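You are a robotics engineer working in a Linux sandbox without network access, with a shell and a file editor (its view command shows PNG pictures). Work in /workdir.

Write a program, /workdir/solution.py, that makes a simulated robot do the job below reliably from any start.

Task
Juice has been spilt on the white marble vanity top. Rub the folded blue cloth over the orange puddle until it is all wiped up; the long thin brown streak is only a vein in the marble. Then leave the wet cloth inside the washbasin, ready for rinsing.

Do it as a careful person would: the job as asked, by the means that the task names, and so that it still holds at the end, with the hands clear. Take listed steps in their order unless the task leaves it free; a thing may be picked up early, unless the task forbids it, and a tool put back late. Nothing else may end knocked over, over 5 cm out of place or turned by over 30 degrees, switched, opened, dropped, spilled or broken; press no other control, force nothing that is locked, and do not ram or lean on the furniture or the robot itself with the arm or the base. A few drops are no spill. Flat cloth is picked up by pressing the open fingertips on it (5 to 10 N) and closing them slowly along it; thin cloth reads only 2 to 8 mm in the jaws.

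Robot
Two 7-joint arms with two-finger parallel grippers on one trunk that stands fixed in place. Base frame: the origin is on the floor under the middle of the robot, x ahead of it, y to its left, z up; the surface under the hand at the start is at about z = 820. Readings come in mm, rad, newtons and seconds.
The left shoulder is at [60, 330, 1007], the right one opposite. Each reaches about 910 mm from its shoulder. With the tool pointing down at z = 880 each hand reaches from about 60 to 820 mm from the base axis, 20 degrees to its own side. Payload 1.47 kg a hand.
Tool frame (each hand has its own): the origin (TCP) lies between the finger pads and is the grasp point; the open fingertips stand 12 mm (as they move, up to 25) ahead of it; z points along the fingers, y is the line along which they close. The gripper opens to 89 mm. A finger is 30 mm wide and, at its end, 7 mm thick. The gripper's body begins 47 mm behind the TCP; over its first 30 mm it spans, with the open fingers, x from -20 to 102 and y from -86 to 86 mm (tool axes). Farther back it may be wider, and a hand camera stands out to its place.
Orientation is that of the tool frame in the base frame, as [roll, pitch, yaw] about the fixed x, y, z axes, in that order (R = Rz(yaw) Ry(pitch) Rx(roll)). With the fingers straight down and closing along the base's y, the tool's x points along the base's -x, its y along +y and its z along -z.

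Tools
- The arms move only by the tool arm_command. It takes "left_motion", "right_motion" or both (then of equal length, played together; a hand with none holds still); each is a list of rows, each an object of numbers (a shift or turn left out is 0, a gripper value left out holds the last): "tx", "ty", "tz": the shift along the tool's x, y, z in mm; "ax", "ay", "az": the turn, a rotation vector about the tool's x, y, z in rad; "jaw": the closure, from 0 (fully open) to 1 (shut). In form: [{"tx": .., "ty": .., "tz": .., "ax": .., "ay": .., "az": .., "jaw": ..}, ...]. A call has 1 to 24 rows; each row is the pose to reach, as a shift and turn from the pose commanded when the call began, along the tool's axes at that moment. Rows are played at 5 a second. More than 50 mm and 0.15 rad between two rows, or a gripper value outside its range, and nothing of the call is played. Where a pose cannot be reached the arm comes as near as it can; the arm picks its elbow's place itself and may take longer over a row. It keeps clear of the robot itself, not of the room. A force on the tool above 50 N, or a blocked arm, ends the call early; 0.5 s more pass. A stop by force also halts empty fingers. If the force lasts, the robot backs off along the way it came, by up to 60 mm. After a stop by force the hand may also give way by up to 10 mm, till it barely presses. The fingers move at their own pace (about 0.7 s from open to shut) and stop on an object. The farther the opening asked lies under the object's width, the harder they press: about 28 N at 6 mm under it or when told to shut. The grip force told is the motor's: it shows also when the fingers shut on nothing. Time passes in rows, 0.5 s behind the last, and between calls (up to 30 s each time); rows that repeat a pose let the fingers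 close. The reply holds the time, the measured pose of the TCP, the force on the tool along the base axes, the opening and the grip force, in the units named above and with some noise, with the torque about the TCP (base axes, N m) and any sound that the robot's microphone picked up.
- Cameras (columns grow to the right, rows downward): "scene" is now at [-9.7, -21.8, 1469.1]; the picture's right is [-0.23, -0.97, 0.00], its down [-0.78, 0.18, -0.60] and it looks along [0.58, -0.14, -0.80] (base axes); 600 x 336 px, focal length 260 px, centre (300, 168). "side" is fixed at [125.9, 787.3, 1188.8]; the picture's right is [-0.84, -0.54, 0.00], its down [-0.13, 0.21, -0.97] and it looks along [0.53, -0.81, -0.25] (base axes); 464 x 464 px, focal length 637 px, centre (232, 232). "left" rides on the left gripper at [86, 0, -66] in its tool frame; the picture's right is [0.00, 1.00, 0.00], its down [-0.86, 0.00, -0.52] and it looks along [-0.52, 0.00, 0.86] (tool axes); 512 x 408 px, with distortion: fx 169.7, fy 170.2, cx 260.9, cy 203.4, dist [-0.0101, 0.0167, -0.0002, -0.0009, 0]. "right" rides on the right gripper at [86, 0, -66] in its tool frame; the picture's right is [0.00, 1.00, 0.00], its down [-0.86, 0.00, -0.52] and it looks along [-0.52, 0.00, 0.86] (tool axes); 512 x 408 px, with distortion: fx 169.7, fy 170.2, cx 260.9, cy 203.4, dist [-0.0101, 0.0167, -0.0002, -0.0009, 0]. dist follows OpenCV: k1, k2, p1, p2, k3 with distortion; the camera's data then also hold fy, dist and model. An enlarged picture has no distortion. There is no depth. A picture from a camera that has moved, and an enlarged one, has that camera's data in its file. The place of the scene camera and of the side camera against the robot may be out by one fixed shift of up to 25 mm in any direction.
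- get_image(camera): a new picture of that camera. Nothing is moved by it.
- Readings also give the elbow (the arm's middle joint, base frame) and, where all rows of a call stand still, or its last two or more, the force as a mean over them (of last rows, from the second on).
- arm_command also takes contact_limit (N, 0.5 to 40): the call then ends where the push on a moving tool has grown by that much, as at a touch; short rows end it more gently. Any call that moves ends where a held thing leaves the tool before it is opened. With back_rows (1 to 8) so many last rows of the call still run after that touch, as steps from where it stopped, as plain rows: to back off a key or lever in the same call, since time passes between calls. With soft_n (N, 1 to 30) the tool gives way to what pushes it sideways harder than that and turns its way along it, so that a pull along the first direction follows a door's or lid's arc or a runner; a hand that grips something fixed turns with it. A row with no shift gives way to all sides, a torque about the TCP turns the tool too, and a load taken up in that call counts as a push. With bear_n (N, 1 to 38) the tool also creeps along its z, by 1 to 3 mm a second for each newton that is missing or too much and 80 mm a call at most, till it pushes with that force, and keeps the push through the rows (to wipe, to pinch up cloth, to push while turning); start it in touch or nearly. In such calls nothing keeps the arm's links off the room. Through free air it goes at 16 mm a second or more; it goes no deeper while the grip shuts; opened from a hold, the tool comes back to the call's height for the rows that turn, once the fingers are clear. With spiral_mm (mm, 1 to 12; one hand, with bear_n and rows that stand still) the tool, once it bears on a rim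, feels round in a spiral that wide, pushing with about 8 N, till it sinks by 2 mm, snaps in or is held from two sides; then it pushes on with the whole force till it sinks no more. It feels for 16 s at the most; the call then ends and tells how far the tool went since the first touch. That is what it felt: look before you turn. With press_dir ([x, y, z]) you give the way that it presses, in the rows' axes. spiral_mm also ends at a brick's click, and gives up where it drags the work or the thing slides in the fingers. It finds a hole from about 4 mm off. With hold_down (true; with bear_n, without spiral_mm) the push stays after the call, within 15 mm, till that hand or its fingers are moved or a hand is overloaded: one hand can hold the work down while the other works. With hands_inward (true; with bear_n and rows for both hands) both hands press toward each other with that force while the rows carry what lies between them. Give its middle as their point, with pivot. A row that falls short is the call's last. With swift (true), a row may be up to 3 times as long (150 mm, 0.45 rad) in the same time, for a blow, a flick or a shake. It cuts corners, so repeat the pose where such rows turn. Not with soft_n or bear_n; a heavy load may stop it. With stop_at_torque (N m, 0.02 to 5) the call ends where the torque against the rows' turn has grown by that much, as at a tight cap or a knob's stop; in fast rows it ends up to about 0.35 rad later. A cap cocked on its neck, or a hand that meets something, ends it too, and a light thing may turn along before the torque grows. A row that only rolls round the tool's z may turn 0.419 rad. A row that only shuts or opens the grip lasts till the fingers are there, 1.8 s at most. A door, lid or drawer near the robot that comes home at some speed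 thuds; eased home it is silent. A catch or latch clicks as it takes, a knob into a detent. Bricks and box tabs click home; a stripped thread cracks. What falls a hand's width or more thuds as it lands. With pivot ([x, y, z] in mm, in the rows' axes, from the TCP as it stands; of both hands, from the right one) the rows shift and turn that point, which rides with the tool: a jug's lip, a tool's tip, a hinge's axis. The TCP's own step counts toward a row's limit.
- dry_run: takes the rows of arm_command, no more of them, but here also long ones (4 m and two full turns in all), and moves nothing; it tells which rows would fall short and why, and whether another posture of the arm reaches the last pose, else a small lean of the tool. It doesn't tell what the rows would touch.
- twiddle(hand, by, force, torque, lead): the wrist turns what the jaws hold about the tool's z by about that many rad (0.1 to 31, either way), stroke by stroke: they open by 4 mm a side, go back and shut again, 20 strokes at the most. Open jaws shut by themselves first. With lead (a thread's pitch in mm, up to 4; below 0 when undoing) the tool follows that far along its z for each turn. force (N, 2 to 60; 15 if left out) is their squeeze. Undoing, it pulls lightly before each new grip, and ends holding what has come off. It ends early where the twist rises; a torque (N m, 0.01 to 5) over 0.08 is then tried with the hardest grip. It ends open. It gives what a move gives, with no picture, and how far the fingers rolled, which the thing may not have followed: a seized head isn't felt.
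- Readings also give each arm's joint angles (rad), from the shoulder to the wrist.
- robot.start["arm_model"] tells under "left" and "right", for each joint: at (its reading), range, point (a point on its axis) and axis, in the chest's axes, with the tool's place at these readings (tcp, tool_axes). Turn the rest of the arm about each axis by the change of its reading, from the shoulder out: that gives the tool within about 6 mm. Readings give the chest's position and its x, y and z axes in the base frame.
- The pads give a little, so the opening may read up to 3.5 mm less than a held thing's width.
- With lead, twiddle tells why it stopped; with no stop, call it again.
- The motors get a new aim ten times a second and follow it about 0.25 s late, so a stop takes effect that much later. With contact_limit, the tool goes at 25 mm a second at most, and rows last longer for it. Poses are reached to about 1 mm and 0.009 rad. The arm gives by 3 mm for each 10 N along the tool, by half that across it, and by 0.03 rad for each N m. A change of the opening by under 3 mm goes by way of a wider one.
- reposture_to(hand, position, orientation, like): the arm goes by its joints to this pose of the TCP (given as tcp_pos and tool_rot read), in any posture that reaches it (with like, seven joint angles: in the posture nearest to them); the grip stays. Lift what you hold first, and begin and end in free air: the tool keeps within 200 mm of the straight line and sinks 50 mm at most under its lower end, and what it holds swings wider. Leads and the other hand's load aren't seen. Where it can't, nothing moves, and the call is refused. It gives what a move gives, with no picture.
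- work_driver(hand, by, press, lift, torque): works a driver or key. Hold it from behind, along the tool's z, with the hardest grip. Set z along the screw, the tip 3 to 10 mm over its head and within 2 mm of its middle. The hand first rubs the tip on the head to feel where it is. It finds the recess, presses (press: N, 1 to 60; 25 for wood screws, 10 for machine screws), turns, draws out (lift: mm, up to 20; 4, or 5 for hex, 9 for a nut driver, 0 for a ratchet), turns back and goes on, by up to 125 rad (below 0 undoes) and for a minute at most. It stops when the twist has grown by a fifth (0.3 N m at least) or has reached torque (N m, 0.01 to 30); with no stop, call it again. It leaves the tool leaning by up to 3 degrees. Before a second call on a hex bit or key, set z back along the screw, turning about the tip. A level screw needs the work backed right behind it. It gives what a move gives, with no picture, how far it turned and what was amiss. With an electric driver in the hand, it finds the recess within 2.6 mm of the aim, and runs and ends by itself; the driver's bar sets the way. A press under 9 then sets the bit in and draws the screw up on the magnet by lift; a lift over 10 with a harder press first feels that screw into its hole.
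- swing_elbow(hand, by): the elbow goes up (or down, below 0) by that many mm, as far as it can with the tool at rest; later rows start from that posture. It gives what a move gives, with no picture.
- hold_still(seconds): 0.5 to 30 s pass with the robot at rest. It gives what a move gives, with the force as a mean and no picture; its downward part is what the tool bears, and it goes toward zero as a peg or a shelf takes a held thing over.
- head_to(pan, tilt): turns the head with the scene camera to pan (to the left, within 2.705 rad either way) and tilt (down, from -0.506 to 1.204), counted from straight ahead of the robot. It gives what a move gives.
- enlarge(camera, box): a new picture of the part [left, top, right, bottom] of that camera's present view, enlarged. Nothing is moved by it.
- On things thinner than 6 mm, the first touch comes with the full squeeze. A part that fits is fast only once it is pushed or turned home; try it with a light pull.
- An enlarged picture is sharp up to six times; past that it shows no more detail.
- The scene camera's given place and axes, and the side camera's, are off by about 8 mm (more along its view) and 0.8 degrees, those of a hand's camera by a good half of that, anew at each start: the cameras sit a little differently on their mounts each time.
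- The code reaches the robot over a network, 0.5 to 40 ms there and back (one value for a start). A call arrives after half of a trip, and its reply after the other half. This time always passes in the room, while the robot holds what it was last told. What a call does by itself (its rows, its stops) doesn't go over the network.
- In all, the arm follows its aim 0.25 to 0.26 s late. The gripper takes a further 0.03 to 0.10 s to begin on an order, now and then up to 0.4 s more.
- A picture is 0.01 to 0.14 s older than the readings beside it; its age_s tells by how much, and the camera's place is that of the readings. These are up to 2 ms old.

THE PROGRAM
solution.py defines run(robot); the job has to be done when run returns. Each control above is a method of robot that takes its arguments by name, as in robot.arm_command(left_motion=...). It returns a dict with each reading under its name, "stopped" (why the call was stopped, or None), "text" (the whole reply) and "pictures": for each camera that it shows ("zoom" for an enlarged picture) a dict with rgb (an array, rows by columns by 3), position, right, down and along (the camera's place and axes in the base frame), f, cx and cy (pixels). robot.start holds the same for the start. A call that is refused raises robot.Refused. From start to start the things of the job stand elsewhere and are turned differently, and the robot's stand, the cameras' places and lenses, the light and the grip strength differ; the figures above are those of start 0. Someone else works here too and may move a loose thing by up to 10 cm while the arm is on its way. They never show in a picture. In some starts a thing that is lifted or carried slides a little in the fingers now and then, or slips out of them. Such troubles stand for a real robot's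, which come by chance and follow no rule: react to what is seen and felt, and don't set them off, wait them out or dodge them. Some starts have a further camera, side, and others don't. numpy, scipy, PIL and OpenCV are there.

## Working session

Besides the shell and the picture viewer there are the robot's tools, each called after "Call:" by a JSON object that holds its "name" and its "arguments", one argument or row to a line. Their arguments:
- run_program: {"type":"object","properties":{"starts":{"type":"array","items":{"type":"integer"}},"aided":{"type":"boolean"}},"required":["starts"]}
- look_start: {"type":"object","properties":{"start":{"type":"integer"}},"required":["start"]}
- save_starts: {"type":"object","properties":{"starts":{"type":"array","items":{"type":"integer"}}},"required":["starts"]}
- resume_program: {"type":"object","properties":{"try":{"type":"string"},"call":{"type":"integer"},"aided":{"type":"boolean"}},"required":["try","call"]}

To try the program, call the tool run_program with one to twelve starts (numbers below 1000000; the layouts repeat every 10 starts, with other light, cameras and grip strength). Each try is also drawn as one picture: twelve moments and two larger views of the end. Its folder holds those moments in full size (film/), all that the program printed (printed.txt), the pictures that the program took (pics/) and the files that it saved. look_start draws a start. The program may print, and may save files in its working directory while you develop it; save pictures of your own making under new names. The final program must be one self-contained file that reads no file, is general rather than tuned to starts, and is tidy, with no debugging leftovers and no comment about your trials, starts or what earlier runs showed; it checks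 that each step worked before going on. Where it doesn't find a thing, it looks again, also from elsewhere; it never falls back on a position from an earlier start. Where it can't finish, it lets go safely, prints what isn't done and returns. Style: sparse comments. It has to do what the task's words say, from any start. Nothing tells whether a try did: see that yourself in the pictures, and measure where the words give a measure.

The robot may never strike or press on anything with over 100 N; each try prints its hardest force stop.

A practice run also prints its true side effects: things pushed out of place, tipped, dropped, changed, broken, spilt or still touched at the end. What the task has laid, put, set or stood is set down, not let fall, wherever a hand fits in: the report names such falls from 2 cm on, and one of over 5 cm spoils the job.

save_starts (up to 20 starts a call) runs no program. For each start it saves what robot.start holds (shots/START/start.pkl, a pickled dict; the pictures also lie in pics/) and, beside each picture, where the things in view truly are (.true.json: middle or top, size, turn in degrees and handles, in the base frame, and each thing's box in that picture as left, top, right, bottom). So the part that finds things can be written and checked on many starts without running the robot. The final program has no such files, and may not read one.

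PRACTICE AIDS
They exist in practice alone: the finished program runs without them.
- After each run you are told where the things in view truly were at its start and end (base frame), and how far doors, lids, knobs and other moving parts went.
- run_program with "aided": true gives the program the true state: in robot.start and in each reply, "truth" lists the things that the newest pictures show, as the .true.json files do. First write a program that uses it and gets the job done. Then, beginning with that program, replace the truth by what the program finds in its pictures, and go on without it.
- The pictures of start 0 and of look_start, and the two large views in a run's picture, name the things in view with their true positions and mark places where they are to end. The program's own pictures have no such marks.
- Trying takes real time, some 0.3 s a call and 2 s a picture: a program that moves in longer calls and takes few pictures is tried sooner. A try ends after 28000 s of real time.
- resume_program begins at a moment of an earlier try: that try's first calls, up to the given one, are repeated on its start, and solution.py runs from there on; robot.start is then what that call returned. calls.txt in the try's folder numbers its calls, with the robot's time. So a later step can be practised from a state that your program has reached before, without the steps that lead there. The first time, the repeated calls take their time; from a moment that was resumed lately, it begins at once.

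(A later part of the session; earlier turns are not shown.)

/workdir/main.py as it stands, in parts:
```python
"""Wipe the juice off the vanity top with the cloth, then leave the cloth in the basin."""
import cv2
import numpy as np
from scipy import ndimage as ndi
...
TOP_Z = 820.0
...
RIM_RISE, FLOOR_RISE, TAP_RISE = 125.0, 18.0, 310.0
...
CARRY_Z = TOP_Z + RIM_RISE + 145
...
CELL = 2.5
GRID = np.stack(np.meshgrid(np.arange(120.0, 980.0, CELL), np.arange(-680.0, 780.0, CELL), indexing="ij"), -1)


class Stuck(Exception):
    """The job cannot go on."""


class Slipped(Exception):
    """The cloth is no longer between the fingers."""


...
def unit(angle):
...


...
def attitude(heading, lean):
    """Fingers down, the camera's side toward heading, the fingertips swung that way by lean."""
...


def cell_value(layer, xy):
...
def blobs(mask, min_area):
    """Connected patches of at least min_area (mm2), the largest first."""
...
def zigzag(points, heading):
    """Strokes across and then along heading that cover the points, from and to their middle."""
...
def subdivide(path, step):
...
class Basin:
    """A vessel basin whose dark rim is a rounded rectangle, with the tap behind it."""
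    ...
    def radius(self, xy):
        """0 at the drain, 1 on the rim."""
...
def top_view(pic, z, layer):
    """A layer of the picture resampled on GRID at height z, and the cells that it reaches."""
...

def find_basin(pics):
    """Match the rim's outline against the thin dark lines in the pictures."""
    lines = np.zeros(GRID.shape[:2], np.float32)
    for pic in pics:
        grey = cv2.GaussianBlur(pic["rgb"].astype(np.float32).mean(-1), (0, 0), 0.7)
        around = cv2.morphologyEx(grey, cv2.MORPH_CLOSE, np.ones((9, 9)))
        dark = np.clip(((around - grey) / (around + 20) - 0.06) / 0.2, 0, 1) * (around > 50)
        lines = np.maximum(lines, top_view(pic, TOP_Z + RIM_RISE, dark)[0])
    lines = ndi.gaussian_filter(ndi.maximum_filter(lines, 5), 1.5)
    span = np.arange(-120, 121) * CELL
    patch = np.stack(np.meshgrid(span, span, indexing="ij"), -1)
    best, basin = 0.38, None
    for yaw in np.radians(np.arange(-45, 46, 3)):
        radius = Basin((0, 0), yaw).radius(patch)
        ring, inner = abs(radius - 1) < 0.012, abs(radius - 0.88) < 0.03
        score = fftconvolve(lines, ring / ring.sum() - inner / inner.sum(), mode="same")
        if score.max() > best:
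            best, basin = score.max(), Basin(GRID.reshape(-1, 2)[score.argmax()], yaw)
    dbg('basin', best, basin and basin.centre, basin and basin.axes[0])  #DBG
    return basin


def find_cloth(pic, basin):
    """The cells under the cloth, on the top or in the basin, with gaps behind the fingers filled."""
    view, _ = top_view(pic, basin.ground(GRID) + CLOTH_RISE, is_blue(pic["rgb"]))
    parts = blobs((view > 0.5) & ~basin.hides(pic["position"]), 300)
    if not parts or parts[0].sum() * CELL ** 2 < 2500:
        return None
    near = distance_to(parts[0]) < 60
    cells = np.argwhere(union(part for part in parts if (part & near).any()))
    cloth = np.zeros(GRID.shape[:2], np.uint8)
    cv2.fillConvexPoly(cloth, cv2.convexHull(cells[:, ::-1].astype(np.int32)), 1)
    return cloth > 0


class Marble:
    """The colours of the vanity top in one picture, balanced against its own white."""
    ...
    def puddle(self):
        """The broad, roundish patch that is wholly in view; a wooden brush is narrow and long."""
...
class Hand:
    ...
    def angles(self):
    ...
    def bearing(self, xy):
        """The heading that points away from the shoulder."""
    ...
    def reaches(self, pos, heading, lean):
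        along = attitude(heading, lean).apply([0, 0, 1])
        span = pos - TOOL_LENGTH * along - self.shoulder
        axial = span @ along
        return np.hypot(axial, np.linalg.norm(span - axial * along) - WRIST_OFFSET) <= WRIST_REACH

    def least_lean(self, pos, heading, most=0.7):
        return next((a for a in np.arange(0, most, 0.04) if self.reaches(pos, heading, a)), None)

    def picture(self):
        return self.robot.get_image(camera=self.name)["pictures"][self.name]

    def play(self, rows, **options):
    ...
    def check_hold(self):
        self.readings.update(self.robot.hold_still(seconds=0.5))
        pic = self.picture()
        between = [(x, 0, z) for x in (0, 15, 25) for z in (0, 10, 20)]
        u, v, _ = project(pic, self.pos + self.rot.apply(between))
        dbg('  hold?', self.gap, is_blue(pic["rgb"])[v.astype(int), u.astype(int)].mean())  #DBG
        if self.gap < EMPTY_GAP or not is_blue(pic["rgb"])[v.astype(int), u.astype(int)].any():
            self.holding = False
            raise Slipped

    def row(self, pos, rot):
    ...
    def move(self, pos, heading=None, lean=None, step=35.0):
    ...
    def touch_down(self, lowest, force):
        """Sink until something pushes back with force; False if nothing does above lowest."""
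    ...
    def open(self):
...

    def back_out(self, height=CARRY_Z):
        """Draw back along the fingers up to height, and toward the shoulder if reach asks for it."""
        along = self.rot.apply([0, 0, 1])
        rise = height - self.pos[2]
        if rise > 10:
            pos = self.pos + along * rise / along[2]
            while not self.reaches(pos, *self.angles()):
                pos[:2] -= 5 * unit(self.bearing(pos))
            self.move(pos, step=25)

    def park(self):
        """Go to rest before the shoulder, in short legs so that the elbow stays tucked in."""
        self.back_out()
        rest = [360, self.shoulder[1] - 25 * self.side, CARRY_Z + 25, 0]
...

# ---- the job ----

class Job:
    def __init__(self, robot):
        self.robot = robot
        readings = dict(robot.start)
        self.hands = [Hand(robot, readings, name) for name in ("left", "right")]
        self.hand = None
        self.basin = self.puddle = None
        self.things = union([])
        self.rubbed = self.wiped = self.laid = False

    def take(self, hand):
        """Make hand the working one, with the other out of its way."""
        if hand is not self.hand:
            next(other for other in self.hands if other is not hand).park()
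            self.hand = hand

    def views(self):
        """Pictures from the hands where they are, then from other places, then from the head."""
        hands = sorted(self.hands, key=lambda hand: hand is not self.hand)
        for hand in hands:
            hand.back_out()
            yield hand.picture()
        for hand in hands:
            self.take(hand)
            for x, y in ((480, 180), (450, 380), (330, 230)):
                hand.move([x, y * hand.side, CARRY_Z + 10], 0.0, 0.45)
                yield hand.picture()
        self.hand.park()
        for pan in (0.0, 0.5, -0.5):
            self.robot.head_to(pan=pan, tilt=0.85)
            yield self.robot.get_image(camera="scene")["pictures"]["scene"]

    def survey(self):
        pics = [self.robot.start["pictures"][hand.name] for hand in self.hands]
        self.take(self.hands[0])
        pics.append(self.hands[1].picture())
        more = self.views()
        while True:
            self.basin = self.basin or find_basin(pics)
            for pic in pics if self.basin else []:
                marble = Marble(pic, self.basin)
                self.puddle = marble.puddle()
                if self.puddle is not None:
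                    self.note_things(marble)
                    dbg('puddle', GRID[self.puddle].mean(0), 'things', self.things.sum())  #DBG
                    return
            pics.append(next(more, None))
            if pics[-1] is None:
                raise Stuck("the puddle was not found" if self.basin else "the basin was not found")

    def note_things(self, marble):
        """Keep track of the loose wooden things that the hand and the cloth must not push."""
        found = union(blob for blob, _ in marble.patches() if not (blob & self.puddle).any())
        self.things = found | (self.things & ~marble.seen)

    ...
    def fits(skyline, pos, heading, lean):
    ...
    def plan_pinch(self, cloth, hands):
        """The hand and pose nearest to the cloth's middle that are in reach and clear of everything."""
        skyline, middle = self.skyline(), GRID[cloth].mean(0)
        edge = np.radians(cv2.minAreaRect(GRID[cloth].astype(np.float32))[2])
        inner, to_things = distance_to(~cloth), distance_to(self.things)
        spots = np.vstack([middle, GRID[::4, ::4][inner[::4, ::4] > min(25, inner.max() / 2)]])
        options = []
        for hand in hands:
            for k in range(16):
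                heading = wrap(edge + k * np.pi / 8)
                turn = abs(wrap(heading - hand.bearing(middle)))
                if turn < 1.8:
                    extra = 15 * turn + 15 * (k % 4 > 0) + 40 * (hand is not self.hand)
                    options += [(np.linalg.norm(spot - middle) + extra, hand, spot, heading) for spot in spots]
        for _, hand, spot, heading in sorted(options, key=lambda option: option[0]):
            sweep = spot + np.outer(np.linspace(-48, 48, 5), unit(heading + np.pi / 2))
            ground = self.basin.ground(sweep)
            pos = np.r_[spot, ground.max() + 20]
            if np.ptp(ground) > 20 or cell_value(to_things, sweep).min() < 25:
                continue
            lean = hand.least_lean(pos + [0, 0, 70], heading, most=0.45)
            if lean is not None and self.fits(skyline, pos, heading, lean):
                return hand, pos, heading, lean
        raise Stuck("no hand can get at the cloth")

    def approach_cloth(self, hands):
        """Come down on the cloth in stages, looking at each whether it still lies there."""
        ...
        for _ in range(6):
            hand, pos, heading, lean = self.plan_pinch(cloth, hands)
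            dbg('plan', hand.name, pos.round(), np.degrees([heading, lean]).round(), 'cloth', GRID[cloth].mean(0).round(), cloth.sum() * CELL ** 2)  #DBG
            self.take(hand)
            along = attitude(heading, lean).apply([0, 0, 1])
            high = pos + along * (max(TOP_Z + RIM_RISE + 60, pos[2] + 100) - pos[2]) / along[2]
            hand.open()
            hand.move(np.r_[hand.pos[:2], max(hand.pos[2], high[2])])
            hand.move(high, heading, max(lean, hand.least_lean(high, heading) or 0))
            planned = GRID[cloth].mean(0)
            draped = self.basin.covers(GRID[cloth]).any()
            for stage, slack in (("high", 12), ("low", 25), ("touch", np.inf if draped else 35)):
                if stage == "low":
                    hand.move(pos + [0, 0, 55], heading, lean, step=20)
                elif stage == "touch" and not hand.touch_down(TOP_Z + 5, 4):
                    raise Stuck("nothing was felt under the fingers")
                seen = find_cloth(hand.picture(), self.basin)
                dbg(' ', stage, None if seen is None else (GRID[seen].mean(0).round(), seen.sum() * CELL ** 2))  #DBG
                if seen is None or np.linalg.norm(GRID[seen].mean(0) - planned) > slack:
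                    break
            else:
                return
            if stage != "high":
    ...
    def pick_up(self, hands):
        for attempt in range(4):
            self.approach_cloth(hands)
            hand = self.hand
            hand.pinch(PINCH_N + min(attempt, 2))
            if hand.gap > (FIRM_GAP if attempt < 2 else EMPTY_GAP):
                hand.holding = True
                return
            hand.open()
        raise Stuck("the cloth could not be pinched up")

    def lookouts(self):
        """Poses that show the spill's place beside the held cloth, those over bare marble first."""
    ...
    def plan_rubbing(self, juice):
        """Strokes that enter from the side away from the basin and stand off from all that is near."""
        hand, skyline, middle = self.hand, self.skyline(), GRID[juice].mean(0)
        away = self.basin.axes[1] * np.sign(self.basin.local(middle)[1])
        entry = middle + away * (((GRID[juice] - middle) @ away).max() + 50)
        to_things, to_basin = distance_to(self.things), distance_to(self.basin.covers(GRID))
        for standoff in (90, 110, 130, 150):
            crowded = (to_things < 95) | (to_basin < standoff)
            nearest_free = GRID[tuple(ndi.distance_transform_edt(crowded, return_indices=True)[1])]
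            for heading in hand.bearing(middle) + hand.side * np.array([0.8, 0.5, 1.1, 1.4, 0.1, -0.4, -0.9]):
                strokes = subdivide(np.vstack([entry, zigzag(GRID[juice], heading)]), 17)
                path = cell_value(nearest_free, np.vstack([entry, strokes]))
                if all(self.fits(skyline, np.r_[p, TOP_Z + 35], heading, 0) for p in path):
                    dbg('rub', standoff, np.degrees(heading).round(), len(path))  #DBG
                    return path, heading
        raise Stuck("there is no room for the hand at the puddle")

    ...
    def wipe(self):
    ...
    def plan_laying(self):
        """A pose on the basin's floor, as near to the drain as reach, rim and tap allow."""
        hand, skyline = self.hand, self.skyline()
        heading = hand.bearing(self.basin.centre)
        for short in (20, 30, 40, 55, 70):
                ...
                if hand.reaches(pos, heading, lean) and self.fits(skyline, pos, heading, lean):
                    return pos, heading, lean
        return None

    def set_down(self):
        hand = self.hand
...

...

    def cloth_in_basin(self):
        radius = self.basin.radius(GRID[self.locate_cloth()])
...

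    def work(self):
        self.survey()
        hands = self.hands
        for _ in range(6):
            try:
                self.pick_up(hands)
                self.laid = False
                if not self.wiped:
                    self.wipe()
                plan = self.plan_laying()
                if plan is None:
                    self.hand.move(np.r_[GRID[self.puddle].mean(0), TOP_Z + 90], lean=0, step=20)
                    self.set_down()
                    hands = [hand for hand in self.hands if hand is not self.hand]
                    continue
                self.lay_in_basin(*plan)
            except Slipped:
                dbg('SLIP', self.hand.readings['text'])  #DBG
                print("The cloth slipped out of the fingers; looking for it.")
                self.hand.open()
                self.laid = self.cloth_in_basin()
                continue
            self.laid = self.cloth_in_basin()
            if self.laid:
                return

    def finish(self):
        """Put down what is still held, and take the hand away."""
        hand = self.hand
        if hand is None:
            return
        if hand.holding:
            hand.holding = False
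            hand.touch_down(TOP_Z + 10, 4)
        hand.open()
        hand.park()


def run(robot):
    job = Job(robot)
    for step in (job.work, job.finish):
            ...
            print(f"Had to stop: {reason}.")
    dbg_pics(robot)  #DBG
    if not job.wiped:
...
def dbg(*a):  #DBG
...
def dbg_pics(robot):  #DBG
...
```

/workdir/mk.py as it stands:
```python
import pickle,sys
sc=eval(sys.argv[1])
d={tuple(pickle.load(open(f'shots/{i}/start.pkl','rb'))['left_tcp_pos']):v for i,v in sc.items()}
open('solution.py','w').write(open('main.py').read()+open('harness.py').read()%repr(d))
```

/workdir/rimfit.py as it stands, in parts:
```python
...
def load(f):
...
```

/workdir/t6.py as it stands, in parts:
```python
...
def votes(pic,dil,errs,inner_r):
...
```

```bash
cd /workdir && cp main.py main_v9.py && python - <<'E'
s=open('main.py').read()
def swap(a,b,new):
    global s
    i=s.index(a); j=s.index(b,i); s=s[:i]+new+s[j:]
def rep(a,b):
    global s
    assert s.count(a)==1,(a,s.count(a)); s=s.replace(a,b)

rep('''indexing="ij"), -1)


class Stuck''','''indexing="ij"), -1)
BASIN_YAWS = np.radians(np.arange(-30, 31, 3))


class Stuck''')
rep('''class Slipped(Exception):''','''class Slipped(Stuck):''')
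rep("            raise Slipped\n",'            raise Slipped("the cloth slipped out of the fingers")\n')

swap('def find_basin(pics):','def find_cloth(','''def rim_votes(pic):
    """How well the rim's outline fits the picture's thin dark lines, by yaw and on every second cell."""
    grey = cv2.GaussianBlur(pic["rgb"].astype(np.float32).mean(-1), (0, 0), 0.7)
    around = cv2.morphologyEx(grey, cv2.MORPH_CLOSE, np.ones((9, 9)))
    dark = np.clip(((around - grey) / (around + 20) - 0.06) / 0.2, 0, 1) * (around > 50)
    span = np.arange(-62, 63) * 2 * CELL
    patch = np.stack(np.meshgrid(span, span, indexing="ij"), -1)
    radii = np.array([Basin((0, 0), yaw).radius(patch) for yaw in BASIN_YAWS])
    ring, inner = (band / band.sum((1, 2), keepdims=True) for band in (abs(radii - 1) < 0.015, abs(radii - 0.85) < 0.03))
    outlines = (ring - inner).astype(np.float32)
    scores = []
    for height_error in (-20, -12, -4, 4, 12):
        lines, _ = top_view(pic, TOP_Z + RIM_RISE + height_error, dark)
        lines = ndi.gaussian_filter(ndi.maximum_filter(lines, 3), 1.5)[::2, ::2]
        scores.append(fftconvolve(np.tile(lines, (len(outlines), 1, 1)), outlines, "same", axes=(1, 2)))
    return ndi.gaussian_filter(np.max(scores, axis=0), (0, 1, 1))


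def find_basin(votes):
    """The basin, if one place stands out in the votes."""
    cells = GRID[::2, ::2]
    turn, *index = np.unravel_index(votes.argmax(), votes.shape)
    centre = cells[tuple(index)]
    rival = votes[:, np.linalg.norm(cells - centre, axis=-1) > 40].max()
    dbg('basin', centre, np.degrees(BASIN_YAWS[turn]).round(), votes.max().round(2), rival.round(2))  #DBG
    return Basin(centre, BASIN_YAWS[turn]) if votes.max() > max(0.35, 1.25 * rival) else None


''')

swap('    def least_lean(','    def picture(','''    def drawn_in(self, pos, heading, lean):
        """pos, shifted toward the shoulder as far as reach asks for."""
        inward = np.r_[-unit(self.bearing(pos)), 0]
        shifted = (pos + inward * shift for shift in range(0, 300, 5))
        return next((p for p in shifted if self.reaches(p, heading, lean)), pos)

    def above(self, pos, heading, lean, height):
        """Where the tool stands when drawn back from pos along the fingers up to height."""
        along = attitude(heading, lean).apply([0, 0, 1])
        return self.drawn_in(pos + along * (height - pos[2]) / along[2], heading, lean)

''')

swap('    def back_out(','# ---- the job','''    def back_out(self, height=CARRY_Z):
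        if height - self.pos[2] > 10:
            self.move(self.above(self.pos, *self.angles(), height), step=25)

    def park(self, out=0.0):
        """Go to rest at least that far out to the side, in short legs so that the elbow stays in."""
        self.back_out()
        rest = [360, self.side * max(out, 305), CARRY_Z + 25, 0]
        for pose in np.linspace(np.r_[self.pos, self.angles()[1]], rest, 4)[1:]:
            self.move(pose[:3], lean=pose[3])


''')

rep('''        self.hand = None
        self.basin''','''        self.hand = self.source = None
        self.basin''')

swap('    def take(self, hand):','    def views(','''    def other(self, hand):
        return next(other for other in self.hands if other is not hand)

    def take(self, hand):
        """Make hand the working one, with the other out of its way."""
        if hand is not self.hand:
            idle = self.other(hand)
            idle.park(0 if self.puddle is None else 370 + idle.side * GRID[self.puddle][:, 1].mean())
            self.hand = hand

''')

swap('        more = self.views()','    def note_things(','''        votes, more = sum(map(rim_votes, pics)), self.views()
        while True:
            self.basin = self.basin or find_basin(votes)
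            for pic in pics if self.basin else []:
                marble = Marble(pic, self.basin)
                self.puddle = marble.puddle()
                if self.puddle is not None:
                    self.note_things(marble)
                    dbg('puddle', GRID[self.puddle].mean(0), 'things', self.things.sum())  #DBG
                    return
            pics.append(next(more, None))
            if pics[-1] is None:
                raise Stuck("the puddle was not found" if self.basin else "the basin was not found")
            votes += rim_votes(pics[-1])

''')

rep('''                if turn < 1.8:
                    extra = 15 * turn + 15 * (k % 4 > 0) + 40 * (hand is not self.hand)
''','''                if turn < 2.2:
                    extra = 15 * turn + 15 * (k % 4 > 0) + 0.4 * np.linalg.norm(middle - hand.shoulder[:2])
''')
rep('''            lean = hand.least_lean(pos + [0, 0, 70], heading, most=0.45)
''','''            lean = next((a for a in np.arange(0, 0.45, 0.04) if hand.reaches(pos + [0, 0, 70], heading, a)), None)
''')
rep('''            along = attitude(heading, lean).apply([0, 0, 1])
            high = pos + along * (max(TOP_Z + RIM_RISE + 60, pos[2] + 100) - pos[2]) / along[2]
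''','''            high = hand.above(pos, heading, lean, max(TOP_Z + RIM_RISE + 60, pos[2] + 100))
''')
rep("hand.move(high, heading, max(lean, hand.least_lean(high, heading) or 0))","hand.move(high, heading, lean)")
rep('''            else:
                return
            if stage''','''            else:
                return pos, heading, lean
            if stage''')
rep("            self.approach_cloth(hands)\n","            self.source = self.approach_cloth(hands)\n")

swap('    def set_down(self):','    def cloth_in_basin(','''    def lay(self, pos, heading, lean):
        """Carry the cloth over the rim's height to pos, lower it till it is borne, and let go."""
        hand = self.hand
        dbg('lay', hand.name, pos.round(), np.degrees([heading, lean]).round())  #DBG
        hand.back_out()
        hand.move(hand.above(pos, heading, lean, CARRY_Z), heading, lean, step=30)
        hand.move(hand.above(pos, heading, lean, pos[2] + 60), step=15)
        hand.move(pos + [0, 0, 25], step=8)
        if not hand.touch_down(TOP_Z + 10, 4):
            raise Stuck("nothing was felt under the cloth")
        hand.open()
        hand.back_out()

''')

swap('    def work(self):','    dbg_pics(robot)','''    def work(self):
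        self.survey()
        spill = GRID[self.puddle].mean(0)
        wiper = min(self.hands, key=lambda hand: np.linalg.norm(hand.shoulder[:2] - spill))
        hands, to_wipe = self.hands, True
        for _ in range(8):
            try:
                self.pick_up(hands)
                hands, self.laid = self.hands, False
                if to_wipe and self.hand is wiper:
                    self.wipe()
                    to_wipe = False
                plan = None if to_wipe else self.plan_laying()
                if plan is None:
                    # hand the cloth over by way of the top, at the spill's place
                    self.lay(np.r_[spill, TOP_Z + 35], self.hand.bearing(spill), 0.0)
                    hands = [self.other(self.hand)]
                    continue
                self.lay(*plan)
            except Slipped:
                dbg('SLIP', self.hand.readings['text'])  #DBG
                print("The cloth slipped out of the fingers; looking for it.")
                self.hand.open()
                self.laid = self.cloth_in_basin()
                continue
            self.laid = self.cloth_in_basin()
            if self.laid:
                return

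    def put_back(self):
        if self.hand and self.hand.holding:
            self.lay(*self.source)

    def withdraw(self):
        if self.hand:
            if self.hand.holding:
                self.hand.touch_down(TOP_Z + 10, 4)
            self.hand.open()
            self.hand.park()


def run(robot):
    job = Job(robot)
    for step in (job.work, job.put_back, job.withdraw):
        try:
            step()
        except (Stuck, robot.Refused) as reason:
            print(f"Had to stop: {reason}.")
''')
open('main.py','w').write(s)
E
python -m py_compile main.py; grep -n least_lean main.py; awk 'length>120 && !/#DBG/' main.py
cat > t7.py <<'E'
import pickle,sys,os,time,numpy as np,json,glob
from multiprocessing import Pool
import main as M
from main import *
from t1 import truth
M.dbg=lambda *a:None
BAS={0:(740,-190),8:(740,-190),1:(640,-240),2:(640,-190),9:(640,-290)}
class R: pass
def one(i):
    s=pickle.load(open(f'shots/{i}/start.pkl','rb')); t=np.array(BAS.get(i%10,(690,-240)))
    r=R(); r.start=s; J=Job(r); pics=[s['pictures'][c] for c in('left','right')]
    b=find_basin(sum(map(rim_votes,pics)))
    if b is None: return i,'NO BASIN'
    J.basin=b; J.hand=J.hands[0]; out=[f'b{b.centre-t}']
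    for n,p in enumerate(pics):
        m=Marble(p,b); J.puddle=m.puddle()
        if J.puddle is not None: J.note_things(m); break
    if J.puddle is None: return i,'NO PUDDLE'
    e=GRID[J.puddle].mean(0)-t-(-268,340); out.append(f'p{n}{e.round()} {J.puddle.sum()*6.25:.0f}'+(' BADP' if np.abs(e).max()>18 else ''))
    out.append('things '+' '.join(str(GRID[x].mean(0).round()) for x in blobs(J.things,1)))
    c=find_cloth(pics[0],b)
    if c is None: out.append('NOCLOTH'); c=find_cloth(pics[1],b)
    e=GRID[c].mean(0)-t-(-45,444); out.append(f'c{e.round()}'+(' BADC' if np.abs(e).max()>22 else ''))
    h,pos,hd,ln=J.plan_pinch(c,J.hands); out.append(f'{h.name} {np.degrees([hd,ln]).round()}')
    out.append(f'look{len(J.lookouts())}')
    try: path,hd=J.plan_rubbing(J.puddle); out.append(f'rub {np.degrees(hd):.0f} miss{max(np.linalg.norm(path-q,axis=1).min() for q in GRID[J.puddle]):.0f}')
    except Stuck as x: out.append('NORUB')
    L=J.plan_laying(); out.append('NOLAY' if L is None else f'lay{(L[0][:2]-t).round()} {np.degrees(L[2]):.0f}')
    return i,' '.join(out)
if __name__=='__main__':
    ids=sorted(int(x) for x in os.listdir('shots'))
    for i,o in Pool(2).imap(one,ids): print(i,o,flush=True)
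E
time OMP_NUM_THREADS=1 python t7.py > my/t7.txt; cat my/t7.txt | sed 's/  */ /g;s/\[ /[/g;s/\. / /g;s/\.\]/]/g' 
```

```text
    ring, inner = (band / band.sum((1, 2), keepdims=True) for band in (abs(radii - 1) < 0.015, abs(radii - 0.85) < 0.03))
0 b[0 0] p0[0 7] 5719 things [505 629] c[-12 7] left [0 0] look5 rub 6 miss15 lay[-16 12] 38
1 b[0 5] p0[10 -6] 5738 things [320 452] c[3 -6] left [0 0] look6 rub 10 miss15 lay[-14 19] 24
2 b[0 -5] p0[-2 -4] 5519 things [405 678] c[-10 -5] left [0 0] look6 rub -2 miss15 lay[-15 8] 17
3 b[0 0] p0[-3 -4] 6131 things [521 477] c[-2 -1] left [2 0] look6 rub 13 miss12 lay[-15 13] 36
4 b[-5 0] p0[-1 -1] 5900 things [462 584] c[-3 1] left [2 0] look6 rub 48 miss13 lay[-20 13] 36
5 b[5 -5] p0[-0 5] 5969 things [557 486] c[0 7] left [2 0] look6 rub 14 miss15 lay[-17 15] 36
6 b[-5 -5] p0[-3 -5] 5812 things [463 403] c[-6 -6] left [0 0] look6 rub 47 miss12 lay[-20 9] 36
7 b[0 -5] p0[2 -1] 5631 things [421 463] c[-5 -4] left [0 0] look6 rub 48 miss13 lay[-15 8] 38
8 b[0 0] p0[2 -8] 5925 things [519 420] c[2 -4] left [3 0] look5 rub 4 miss12 lay[-16 12] 38
9 b[5 0] p0[-7 1] 6019 things [224 426] c[-11 3] left [0 0] look6 rub 3 miss12 lay[-9 15] 38
10 b[0 -5] p0[-6 -4] 6006 things [512 631] c[-6 -3] left [0 0] look5 rub 4 miss12 lay[-24 13] 36
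11 b[0 0] p0[4 3] 5919 things [319 474] c[4 3] left [0 0] look6 rub 45 miss13 lay[-14 14] 26
12 b[0 -5] p0[-5 -11] 6000 things [403 657] c[-7 -7] left [3 0] look6 rub 48 miss13 lay[-15 8] 17
13 b[5 -5] p0[3 -7] 6075 things [526 472] c[2 -3] left [2 0] look6 rub 47 miss13 lay[-17 15] 36
14 b[0 0] p0[-1 -3] 5775 things [463 576] c[-3 -2] left [0 0] look6 rub 47 miss12 lay[-15 13] 36
15 b[0 5] p0[-4 7] 6194 things [559 489] c[-1 9] left [0 0] look6 rub 48 miss13 lay[-15 18] 36
16 b[-5 -5] p0[1 -6] 6062 things [462 402] c[-0 -3] left [2 0] look6 rub 13 miss12 lay[-20 9] 36
17 b[5 0] p0[-3 -2] 6225 things [414 477] c[-2 -0] left [0 0] look6 rub 13 miss12 lay[-10 13] 38
18 b[0 -5] p0[-1 -1] 5988 things [514 425] c[-4 2] left [4 0] look5 rub 5 miss12 lay[-24 13] 36
19 b[-5 -5] p0[-1 3] 5788 things c[-7 3] left [0 0] look6 rub 4 miss12 lay[-19 10] 36
21 b[5 5] p0[3 5] 5650 things [318 467] c[-7 2] left [0 0] look6 rub 10 miss15 lay[-9 19] 26
41 b[0 0] p0[-0 -5] 6144 things [310 471] c[0 -1] left [2 0] look6 rub -89 miss12 lay[-14 14] 26
42 b[0 0] p0[-2 -4] 6162 things [408 671] c[0 -4] left [0 0] look6 rub 49 miss13 lay[-15 13] 17
43 b[0 0] p0[-3 -4] 5900 things [522 465] c[-8 -4] left [0 0] look6 rub 47 miss13 lay[-15 13] 36
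44 b[0 0] p0[4 3] 5850 things [470 578] c[2 2] left [2 0] look6 rub 48 miss13 lay[-15 13] 36
45 b[0 0] p0[-9 1] 5719 things [548 473] c[-10 2] left [0 0] look6 rub 13 miss15 lay[-15 13] 36
46 b[5 5] p0[-3 6] 5919 things [461 417] c[-6 9] left [2 0] look6 rub 14 miss16 lay[-10 18] 36
47 b[-5 0] p0[4 -3] 5969 things [421 477] c[6 -1] left [0 0] look6 rub -84 miss12 lay[-20 13] 36
48 b[-5 0] p0[3 -6] 5950 things [520 418] c[5 -5] left [2 0] look5 rub 4 miss12 lay[-21 12] 38
49 b[5 0] p0[3 3] 5856 things [237 428] c[2 4] left [0 0] look6 rub 5 miss15 lay[-9 15] 38
50 b[0 -5] p0[-1 -3] 5894 things [516 638] c[-3 -2] left [0 0] look5 rub 5 miss12 lay[-24 13] 36
51 b[0 5] p0[-4 3] 5544 things [307 462] c[-13 0] left [0 0] look6 rub 9 miss16 lay[-14 19] 24
52 b[5 0] p0[1 -9] 6350 things [418 712] c[8 -6] left [0 0] look6 rub 15 miss13 lay[-10 13] 17
53 b[0 0] p0[-3 -2] 5956 things [523 478] c[-4 -0] left [2 0] look6 rub 47 miss13 lay[-15 13] 36
54 b[0 0] p0[2 -4] 5844 things [459 576] c[-2 -2] left [2 0] look6 rub 13 miss15 lay[-15 13] 36
55 b[-5 0] p0[-10 2] 6100 things [552 483] c[-7 4] left [0 0] look6 rub 13 miss16 lay[-20 13] 36
56 b[5 0] p0[-3 -1] 5781 things [458 404] c[-9 -1] left [0 0] look6 rub 13 miss15 lay[-10 13] 38
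57 b[5 -5] p0[-6 -5] 5944 things [406 465] c[-6 -3] left [0 0] look6 rub 12 miss16 lay[-17 15] 36
58 b[-5 0] p0[-2 -5] 6269 things [519 429] c[2 -1] left [0 0] look5 rub 4 miss12 lay[-21 12] 38
59 b[5 -5] p0[-0 -2] 5750 things c[-2 -5] left [0 0] look6 rub 4 miss15 lay[-9 10] 38
60 b[0 0] p0[1 0] 5881 things [520 642] c[2 0] left [0 0] look5 rub 5 miss15 lay[-16 12] 38
61 b[-5 -5] p0[-3 3] 5831 things [308 471] c[-10 4] left [0 0] look6 rub 10 miss12 lay[-19 9] 26
62 b[0 0] p0[-7 -8] 6312 things c[-6 -4] left [0 0] look6 rub 14 miss12 lay[-15 13] 17
63 b[-5 10] p0[2 2] 5962 things [530 475] c[0 4] left [0 0] look6 rub 14 miss15 lay[-20 23] 33
64 b[0 0] p0[-6 3] 6062 things [456 582] c[-6 4] left [2 0] look6 rub 48 miss13 lay[-15 13] 36
65 b[-5 -5] p0[3 4] 5800 things [560 479] c[1 4] left [0 0] look6 rub -3 miss12 lay[-20 9] 36
66 b[5 -5] p0[2 -1] 5694 things [465 405] c[-3 -4] left [0 0] look6 rub -4 miss12 lay[-17 15] 36
67 b[0 5] p0[3 -9] 6200 things [420 468] c[8 -8] left [0 0] look6 rub 13 miss12 lay[-15 18] 36
68 b[0 0] p0[-1 -6] 5688 things [513 420] c[-2 -2] left [2 0] look5 rub 4 miss15 lay[-16 12] 38
69 b[0 0] p0[-1 -2] 5756 things c[-8 -2] left [0 0] look6 rub 4 miss15 lay[-14 15] 36
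70 b[-5 0] p0[-10 1] 5681 things [513 642] c[-13 0] left [0 0] look5 rub 5 miss15 lay[-21 12] 38
71 b[5 0] p0[0 -3] 5950 things [308 464] c[-3 -1] left [0 0] look6 rub 9 miss12 lay[-9 14] 26
72 b[0 0] p0[-2 -1] 5844 things [409 679] c[-8 -1] left [0 0] look6 rub 50 miss13 lay[-15 13] 17
73 b[-5 5] p0[-4 5] 5625 things [519 466] c[-12 4] left [2 0] look6 rub 48 miss13 lay[-20 18] 33
74 b[0 0] p0[-5 -4] 6194 things c[-3 -2] left [0 0] look6 rub 47 miss13 lay[-15 13] 36
75 b[0 -5] p0[3 -14] 6288 things [565 467] c[8 -13] left [0 0] look6 rub 12 miss12 lay[-15 8] 38
76 b[5 0] p0[6 -1] 5762 things [470 405] c[5 -0] left [0 0] look6 rub 48 miss13 lay[-10 13] 38
77 b[-5 0] p0[-5 -2] 6144 things [409 474] c[-5 0] left [0 0] look6 rub 13 miss12 lay[-20 13] 36
78 b[5 0] p0[-7 -2] 5781 things [512 421] c[-11 -0] left [0 0] look5 rub 5 miss15 lay[-19 18] 38
79 b[5 -5] p0[-0 -6] 5975 things [233 418] c[-2 -4] left [0 0] look6 rub 3 miss12 lay[-9 10] 38
80 b[-5 0] p0[-5 -1] 5356 things [515 630] c[-11 -3] left [0 0] look5 rub 5 miss15 lay[-21 12] 38
81 b[0 0] p0[10 1] 5769 things [315 461] c[6 1] left [0 0] look6 rub 10 miss16 lay[-14 14] 26
82 b[0 0] p0[-8 -3] 5912 things c[-14 -0] left [0 0] look6 rub 49 miss12 lay[-15 13] 17
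83 b[-5 0] p0[-6 0] 5969 things [522 477] c[-7 0] left [0 0] look6 rub 47 miss13 lay[-20 13] 36
84 b[0 -10] p0[-2 -6] 5450 things [468 568] c[-4 -8] left [0 0] look6 rub 13 miss14 lay[-22 10] 36
85 b[-5 0] p0[-2 -1] 6081 things [555 474] c[-2 -1] left [0 0] look6 rub 13 miss12 lay[-20 13] 36
86 b[-5 0] p0[0 4] 5938 things [462 411] c[-2 4] left [0 0] look6 rub 48 miss13 lay[-20 13] 36
87 b[0 5] p0[-2 -9] 6112 things [410 462] c[-2 -6] left [0 0] look6 rub -85 miss12 lay[-15 18] 36
88 b[-5 -5] p0[-0 -3] 5875 things [514 421] c[-4 -4] left [0 0] look5 rub 5 miss15 lay[-21 7] 38
89 b[0 -5] p0[-4 -0] 6169 things [231 388] c[1 4] left [2 0] look6 rub 4 miss12 lay[-14 10] 38
90 b[-5 5] p0[-5 -1] 5381 things [511 623] c[-13 -4] left [0 0] look5 rub 5 miss15 lay[-21 17] 36
91 b[-5 -5] p0[3 -5] 6119 things [315 470] c[2 -4] left [0 0] look6 rub 9 miss12 lay[-19 9] 26
92 b[0 -10] p0[5 0] 5775 things [404 668] c[5 6] left [3 0] look6 rub -1 miss12 lay[-15 3] 19
93 b[0 0] p0[-5 -1] 5706 things [522 467] c[-9 -2] left [0 0] look6 rub 13 miss15 lay[-15 13] 36
94 b[-5 5] p0[-3 1] 6231 things [462 589] c[1 6] left [3 0] look6 rub 13 miss12 lay[-20 18] 33
95 b[0 0] p0[-1 -1] 5988 things [554 474] c[-3 1] left [3 0] look6 rub 48 miss13 lay[-15 13] 36
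96 b[0 0] p0[-4 1] 5831 things [459 413] c[-6 3] left [0 0] look6 rub 48 miss13 lay[-15 13] 36
97 b[0 5] p0[-3 -4] 6069 things [412 479] c[0 -0] left [0 0] look6 rub 13 miss12 lay[-15 18] 36
98 b[5 0] p0[2 -7] 6300 things [521 421] c[10 -6] left [0 0] look5 rub 56 miss12 lay[-19 18] 38
99 b[5 5] p0[-2 -1] 5806 things c[-7 -1] left [0 0] look6 rub 4 miss15 lay[-9 19] 36
100 b[0 0] p0[4 -8] 6462 things [519 649] c[12 -3] left [2 0] look5 rub 4 miss12 lay[-16 12] 38
101 b[0 -5] p0[7 -1] 5994 things [316 468] c[3 0] left [3 0] look6 rub 10 miss12 lay[-14 9] 26
102 b[5 -5] p0[3 -6] 5569 things [410 674] c[-7 -8] left [0 0] look6 rub 50 miss12 lay[-10 8] 19
103 b[0 0] p0[-4 3] 5806 things [525 472] c[-10 2] left [0 0] look6 rub 48 miss13 lay[-15 13] 36
104 b[5 -5] p0[-1 -5] 6025 things [463 562] c[-2 -4] left [0 0] look6 rub 47 miss13 lay[-17 15] 36
105 b[0 5] p0[3 -1] 6131 things [560 483] c[6 4] left [0 0] look6 rub 14 miss12 lay[-15 18] 36
106 b[0 0] p0[-4 4] 5869 things [452 407] c[-8 7] left [3 0] look6 rub -4 miss12 lay[-15 13] 36
107 b[5 0] p0[-3 1] 5925 things [409 472] c[-9 3] left [0 0] look6 rub 13 miss16 lay[-10 13] 38
108 b[0 5] p0[-8 -0] 5188 things [505 417] c[-19 -2] left [0 0] look5 rub 5 miss13 lay[-16 17] 38
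109 b[5 0] p0[-4 2] 5975 things c[-8 4] left [0 0] look6 rub 4 miss12 lay[-9 15] 38
110 b[0 0] p0[-6 -1] 5856 things [506 633] c[-12 -2] left [3 0] look5 rub 5 miss15 lay[-16 12] 38
111 b[0 5] p0[2 -5] 6044 things [310 466] c[2 -4] left [0 0] look6 rub 9 miss12 lay[-14 19] 24
112 b[5 0] p0[-8 -1] 5969 things [406 704] c[-11 -1] left [0 0] look6 rub 15 miss15 lay[-10 13] 17
113 b[-5 -5] p0[-0 4] 5894 things [523 477] c[-5 5] left [4 0] look6 rub -3 miss12 lay[-20 9] 36
114 b[-5 5] p0[-5 4] 5931 things [453 573] c[-9 6] left [2 0] look6 rub 48 miss13 lay[-20 18] 33
115 b[5 0] p0[3 -6] 6838 things [565 496] c[16 2] left [0 0] look6 rub 13 miss13 lay[-10 13] 38
116 b[-5 0] p0[-3 2] 6006 things [461 414] c[-4 4] left [0 0] look6 rub 48 miss13 lay[-20 13] 36
117 b[0 10] p0[-2 6] 5725 things [411 467] c[-9 4] left [3 0] look6 rub 48 miss13 lay[-15 23] 33
118 b[0 -5] p0[-10 -3] 5644 things [499 416] c[-18 1] left [4 0] look5 rub 21 miss12 lay[-24 13] 36
119 b[5 -10] p0[-3 -4] 6112 things c[-5 -2] left [3 0] look6 rub 3 miss12 lay[-15 12] 36
real	3m52.121s
user	6m45.106s
sys	0m36.838s
```

```bash
cd /workdir && python - <<'E'
s=open('main.py').read()
def swap(a,b,new):
    global s
    i=s.index(a); j=s.index(b,i); s=s[:i]+new+s[j:]
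def rep(a,b):
    global s
    assert s.count(a)==1,(a,s.count(a)); s=s.replace(a,b)
rep('''    ring, inner = (band / band.sum((1, 2), keepdims=True) for band in (abs(radii - 1) < 0.015, abs(radii - 0.85) < 0.03))
    outlines = (ring - inner).astype(np.float32)
''','''    ring, inner = abs(radii - 1) < 0.015, abs(radii - 0.85) < 0.03
    outlines = np.float32([a / a.sum() - b / b.sum() for a, b in zip(ring, inner)])
''')
swap('        for standoff in (90, 110','        raise Stuck("there is no room','''        options = product((90, 110, 130, 150), (0.8, 0.5, 1.1, 1.4, 0.1, -0.4, -0.9))
        for standoff, turn in sorted(options, key=lambda option: option[0] + 30 * abs(option[1] - 0.8)):
            crowded = (to_things < 95) | (to_basin < standoff)
            nearest_free = GRID[tuple(ndi.distance_transform_edt(crowded, return_indices=True)[1])]
            heading = hand.bearing(middle) + hand.side * turn
            strokes = subdivide(np.vstack([entry, zigzag(GRID[juice], heading)]), 17)
            path = cell_value(nearest_free, np.vstack([entry, strokes]))
            if all(self.fits(skyline, np.r_[p, TOP_Z + 35], heading, 0) for p in path):
                dbg('rub', standoff, np.degrees(heading).round(), len(path))  #DBG
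                return path, heading
''')
rep('import cv2\n','from itertools import product\n\nimport cv2\n')
open('main.py','w').write(s)
E
cat > harness.py <<'E'

SCEN = %s
_key = lambda r: tuple(r.start['left_tcp_pos'])
_run = run
def run(robot):
    global find_basin
    sc = SCEN[_key(robot)]; dbg('SCENARIO', sc); print(sc)
    done = []
    def drop(hand):
        done.append(1); hand.holding = False
        hand.play([{'jaw': 0.0}] * 3)
        if hand.pos[2] < 900: hand.move(hand.pos + [0, 0, 60], step=20)
        hand.play([{'jaw': 1.0}] * 2); hand.holding = True
        dbg_pics(robot); hand.check_hold()
    if sc[0] == 'right':
        o = Job.pick_up
        def f(self, hands):
            if not done: done.append(1); hands = [self.hands[1]]
            o(self, hands)
        Job.pick_up = f
    if sc[0] == 'search':
        o = find_basin
        def find_basin(v):
            done.append(1); b = o(v)
            return b if len(done) > sc[1] else None
    if sc[0] == 'stuck':
        def f(self, j): raise Stuck('test')
        Job.rub_over = f
    if sc[0] == 'early':
        o = Job.wipe
        def f(self):
            if not done:
                h = self.hand; h.back_out(TOP_Z + 200)
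                h.move(h.drawn_in(np.r_[self.basin.centre + sc[1], sc[2]], sc[3], sc[4]), sc[3], sc[4], step=30); drop(h)
            o(self)
        Job.wipe = f
    if sc[0] == 'rub':
        o = Hand.rub
        def f(self, path, force):
            if not done: o(self, path[:sc[1]], force); drop(self)
            o(self, path, force)
        Hand.rub = f
    if sc[0] == 'carry':
        o = Job.lay
        def f(self, pos, heading, lean):
            if not done:
                self.hand.back_out()
                self.hand.move(np.r_[self.basin.centre + sc[1], sc[2]], heading, lean * sc[3], step=30); drop(self.hand)
            o(self, pos, heading, lean)
        Job.lay = f
    _run(robot)
E
python mk.py "{41:('right',),42:('search',9),48:('stuck',),50:('early',(-45,335),1020,0.0,0.1),43:('early',(70,470),1000,0.0,0.3),49:('early',(-250,230),1030,0.0,0.0),58:('carry',(-110,215),1090,0.6),52:('rub',30)}"; python -m py_compile solution.py
```

```text
(no output)
```

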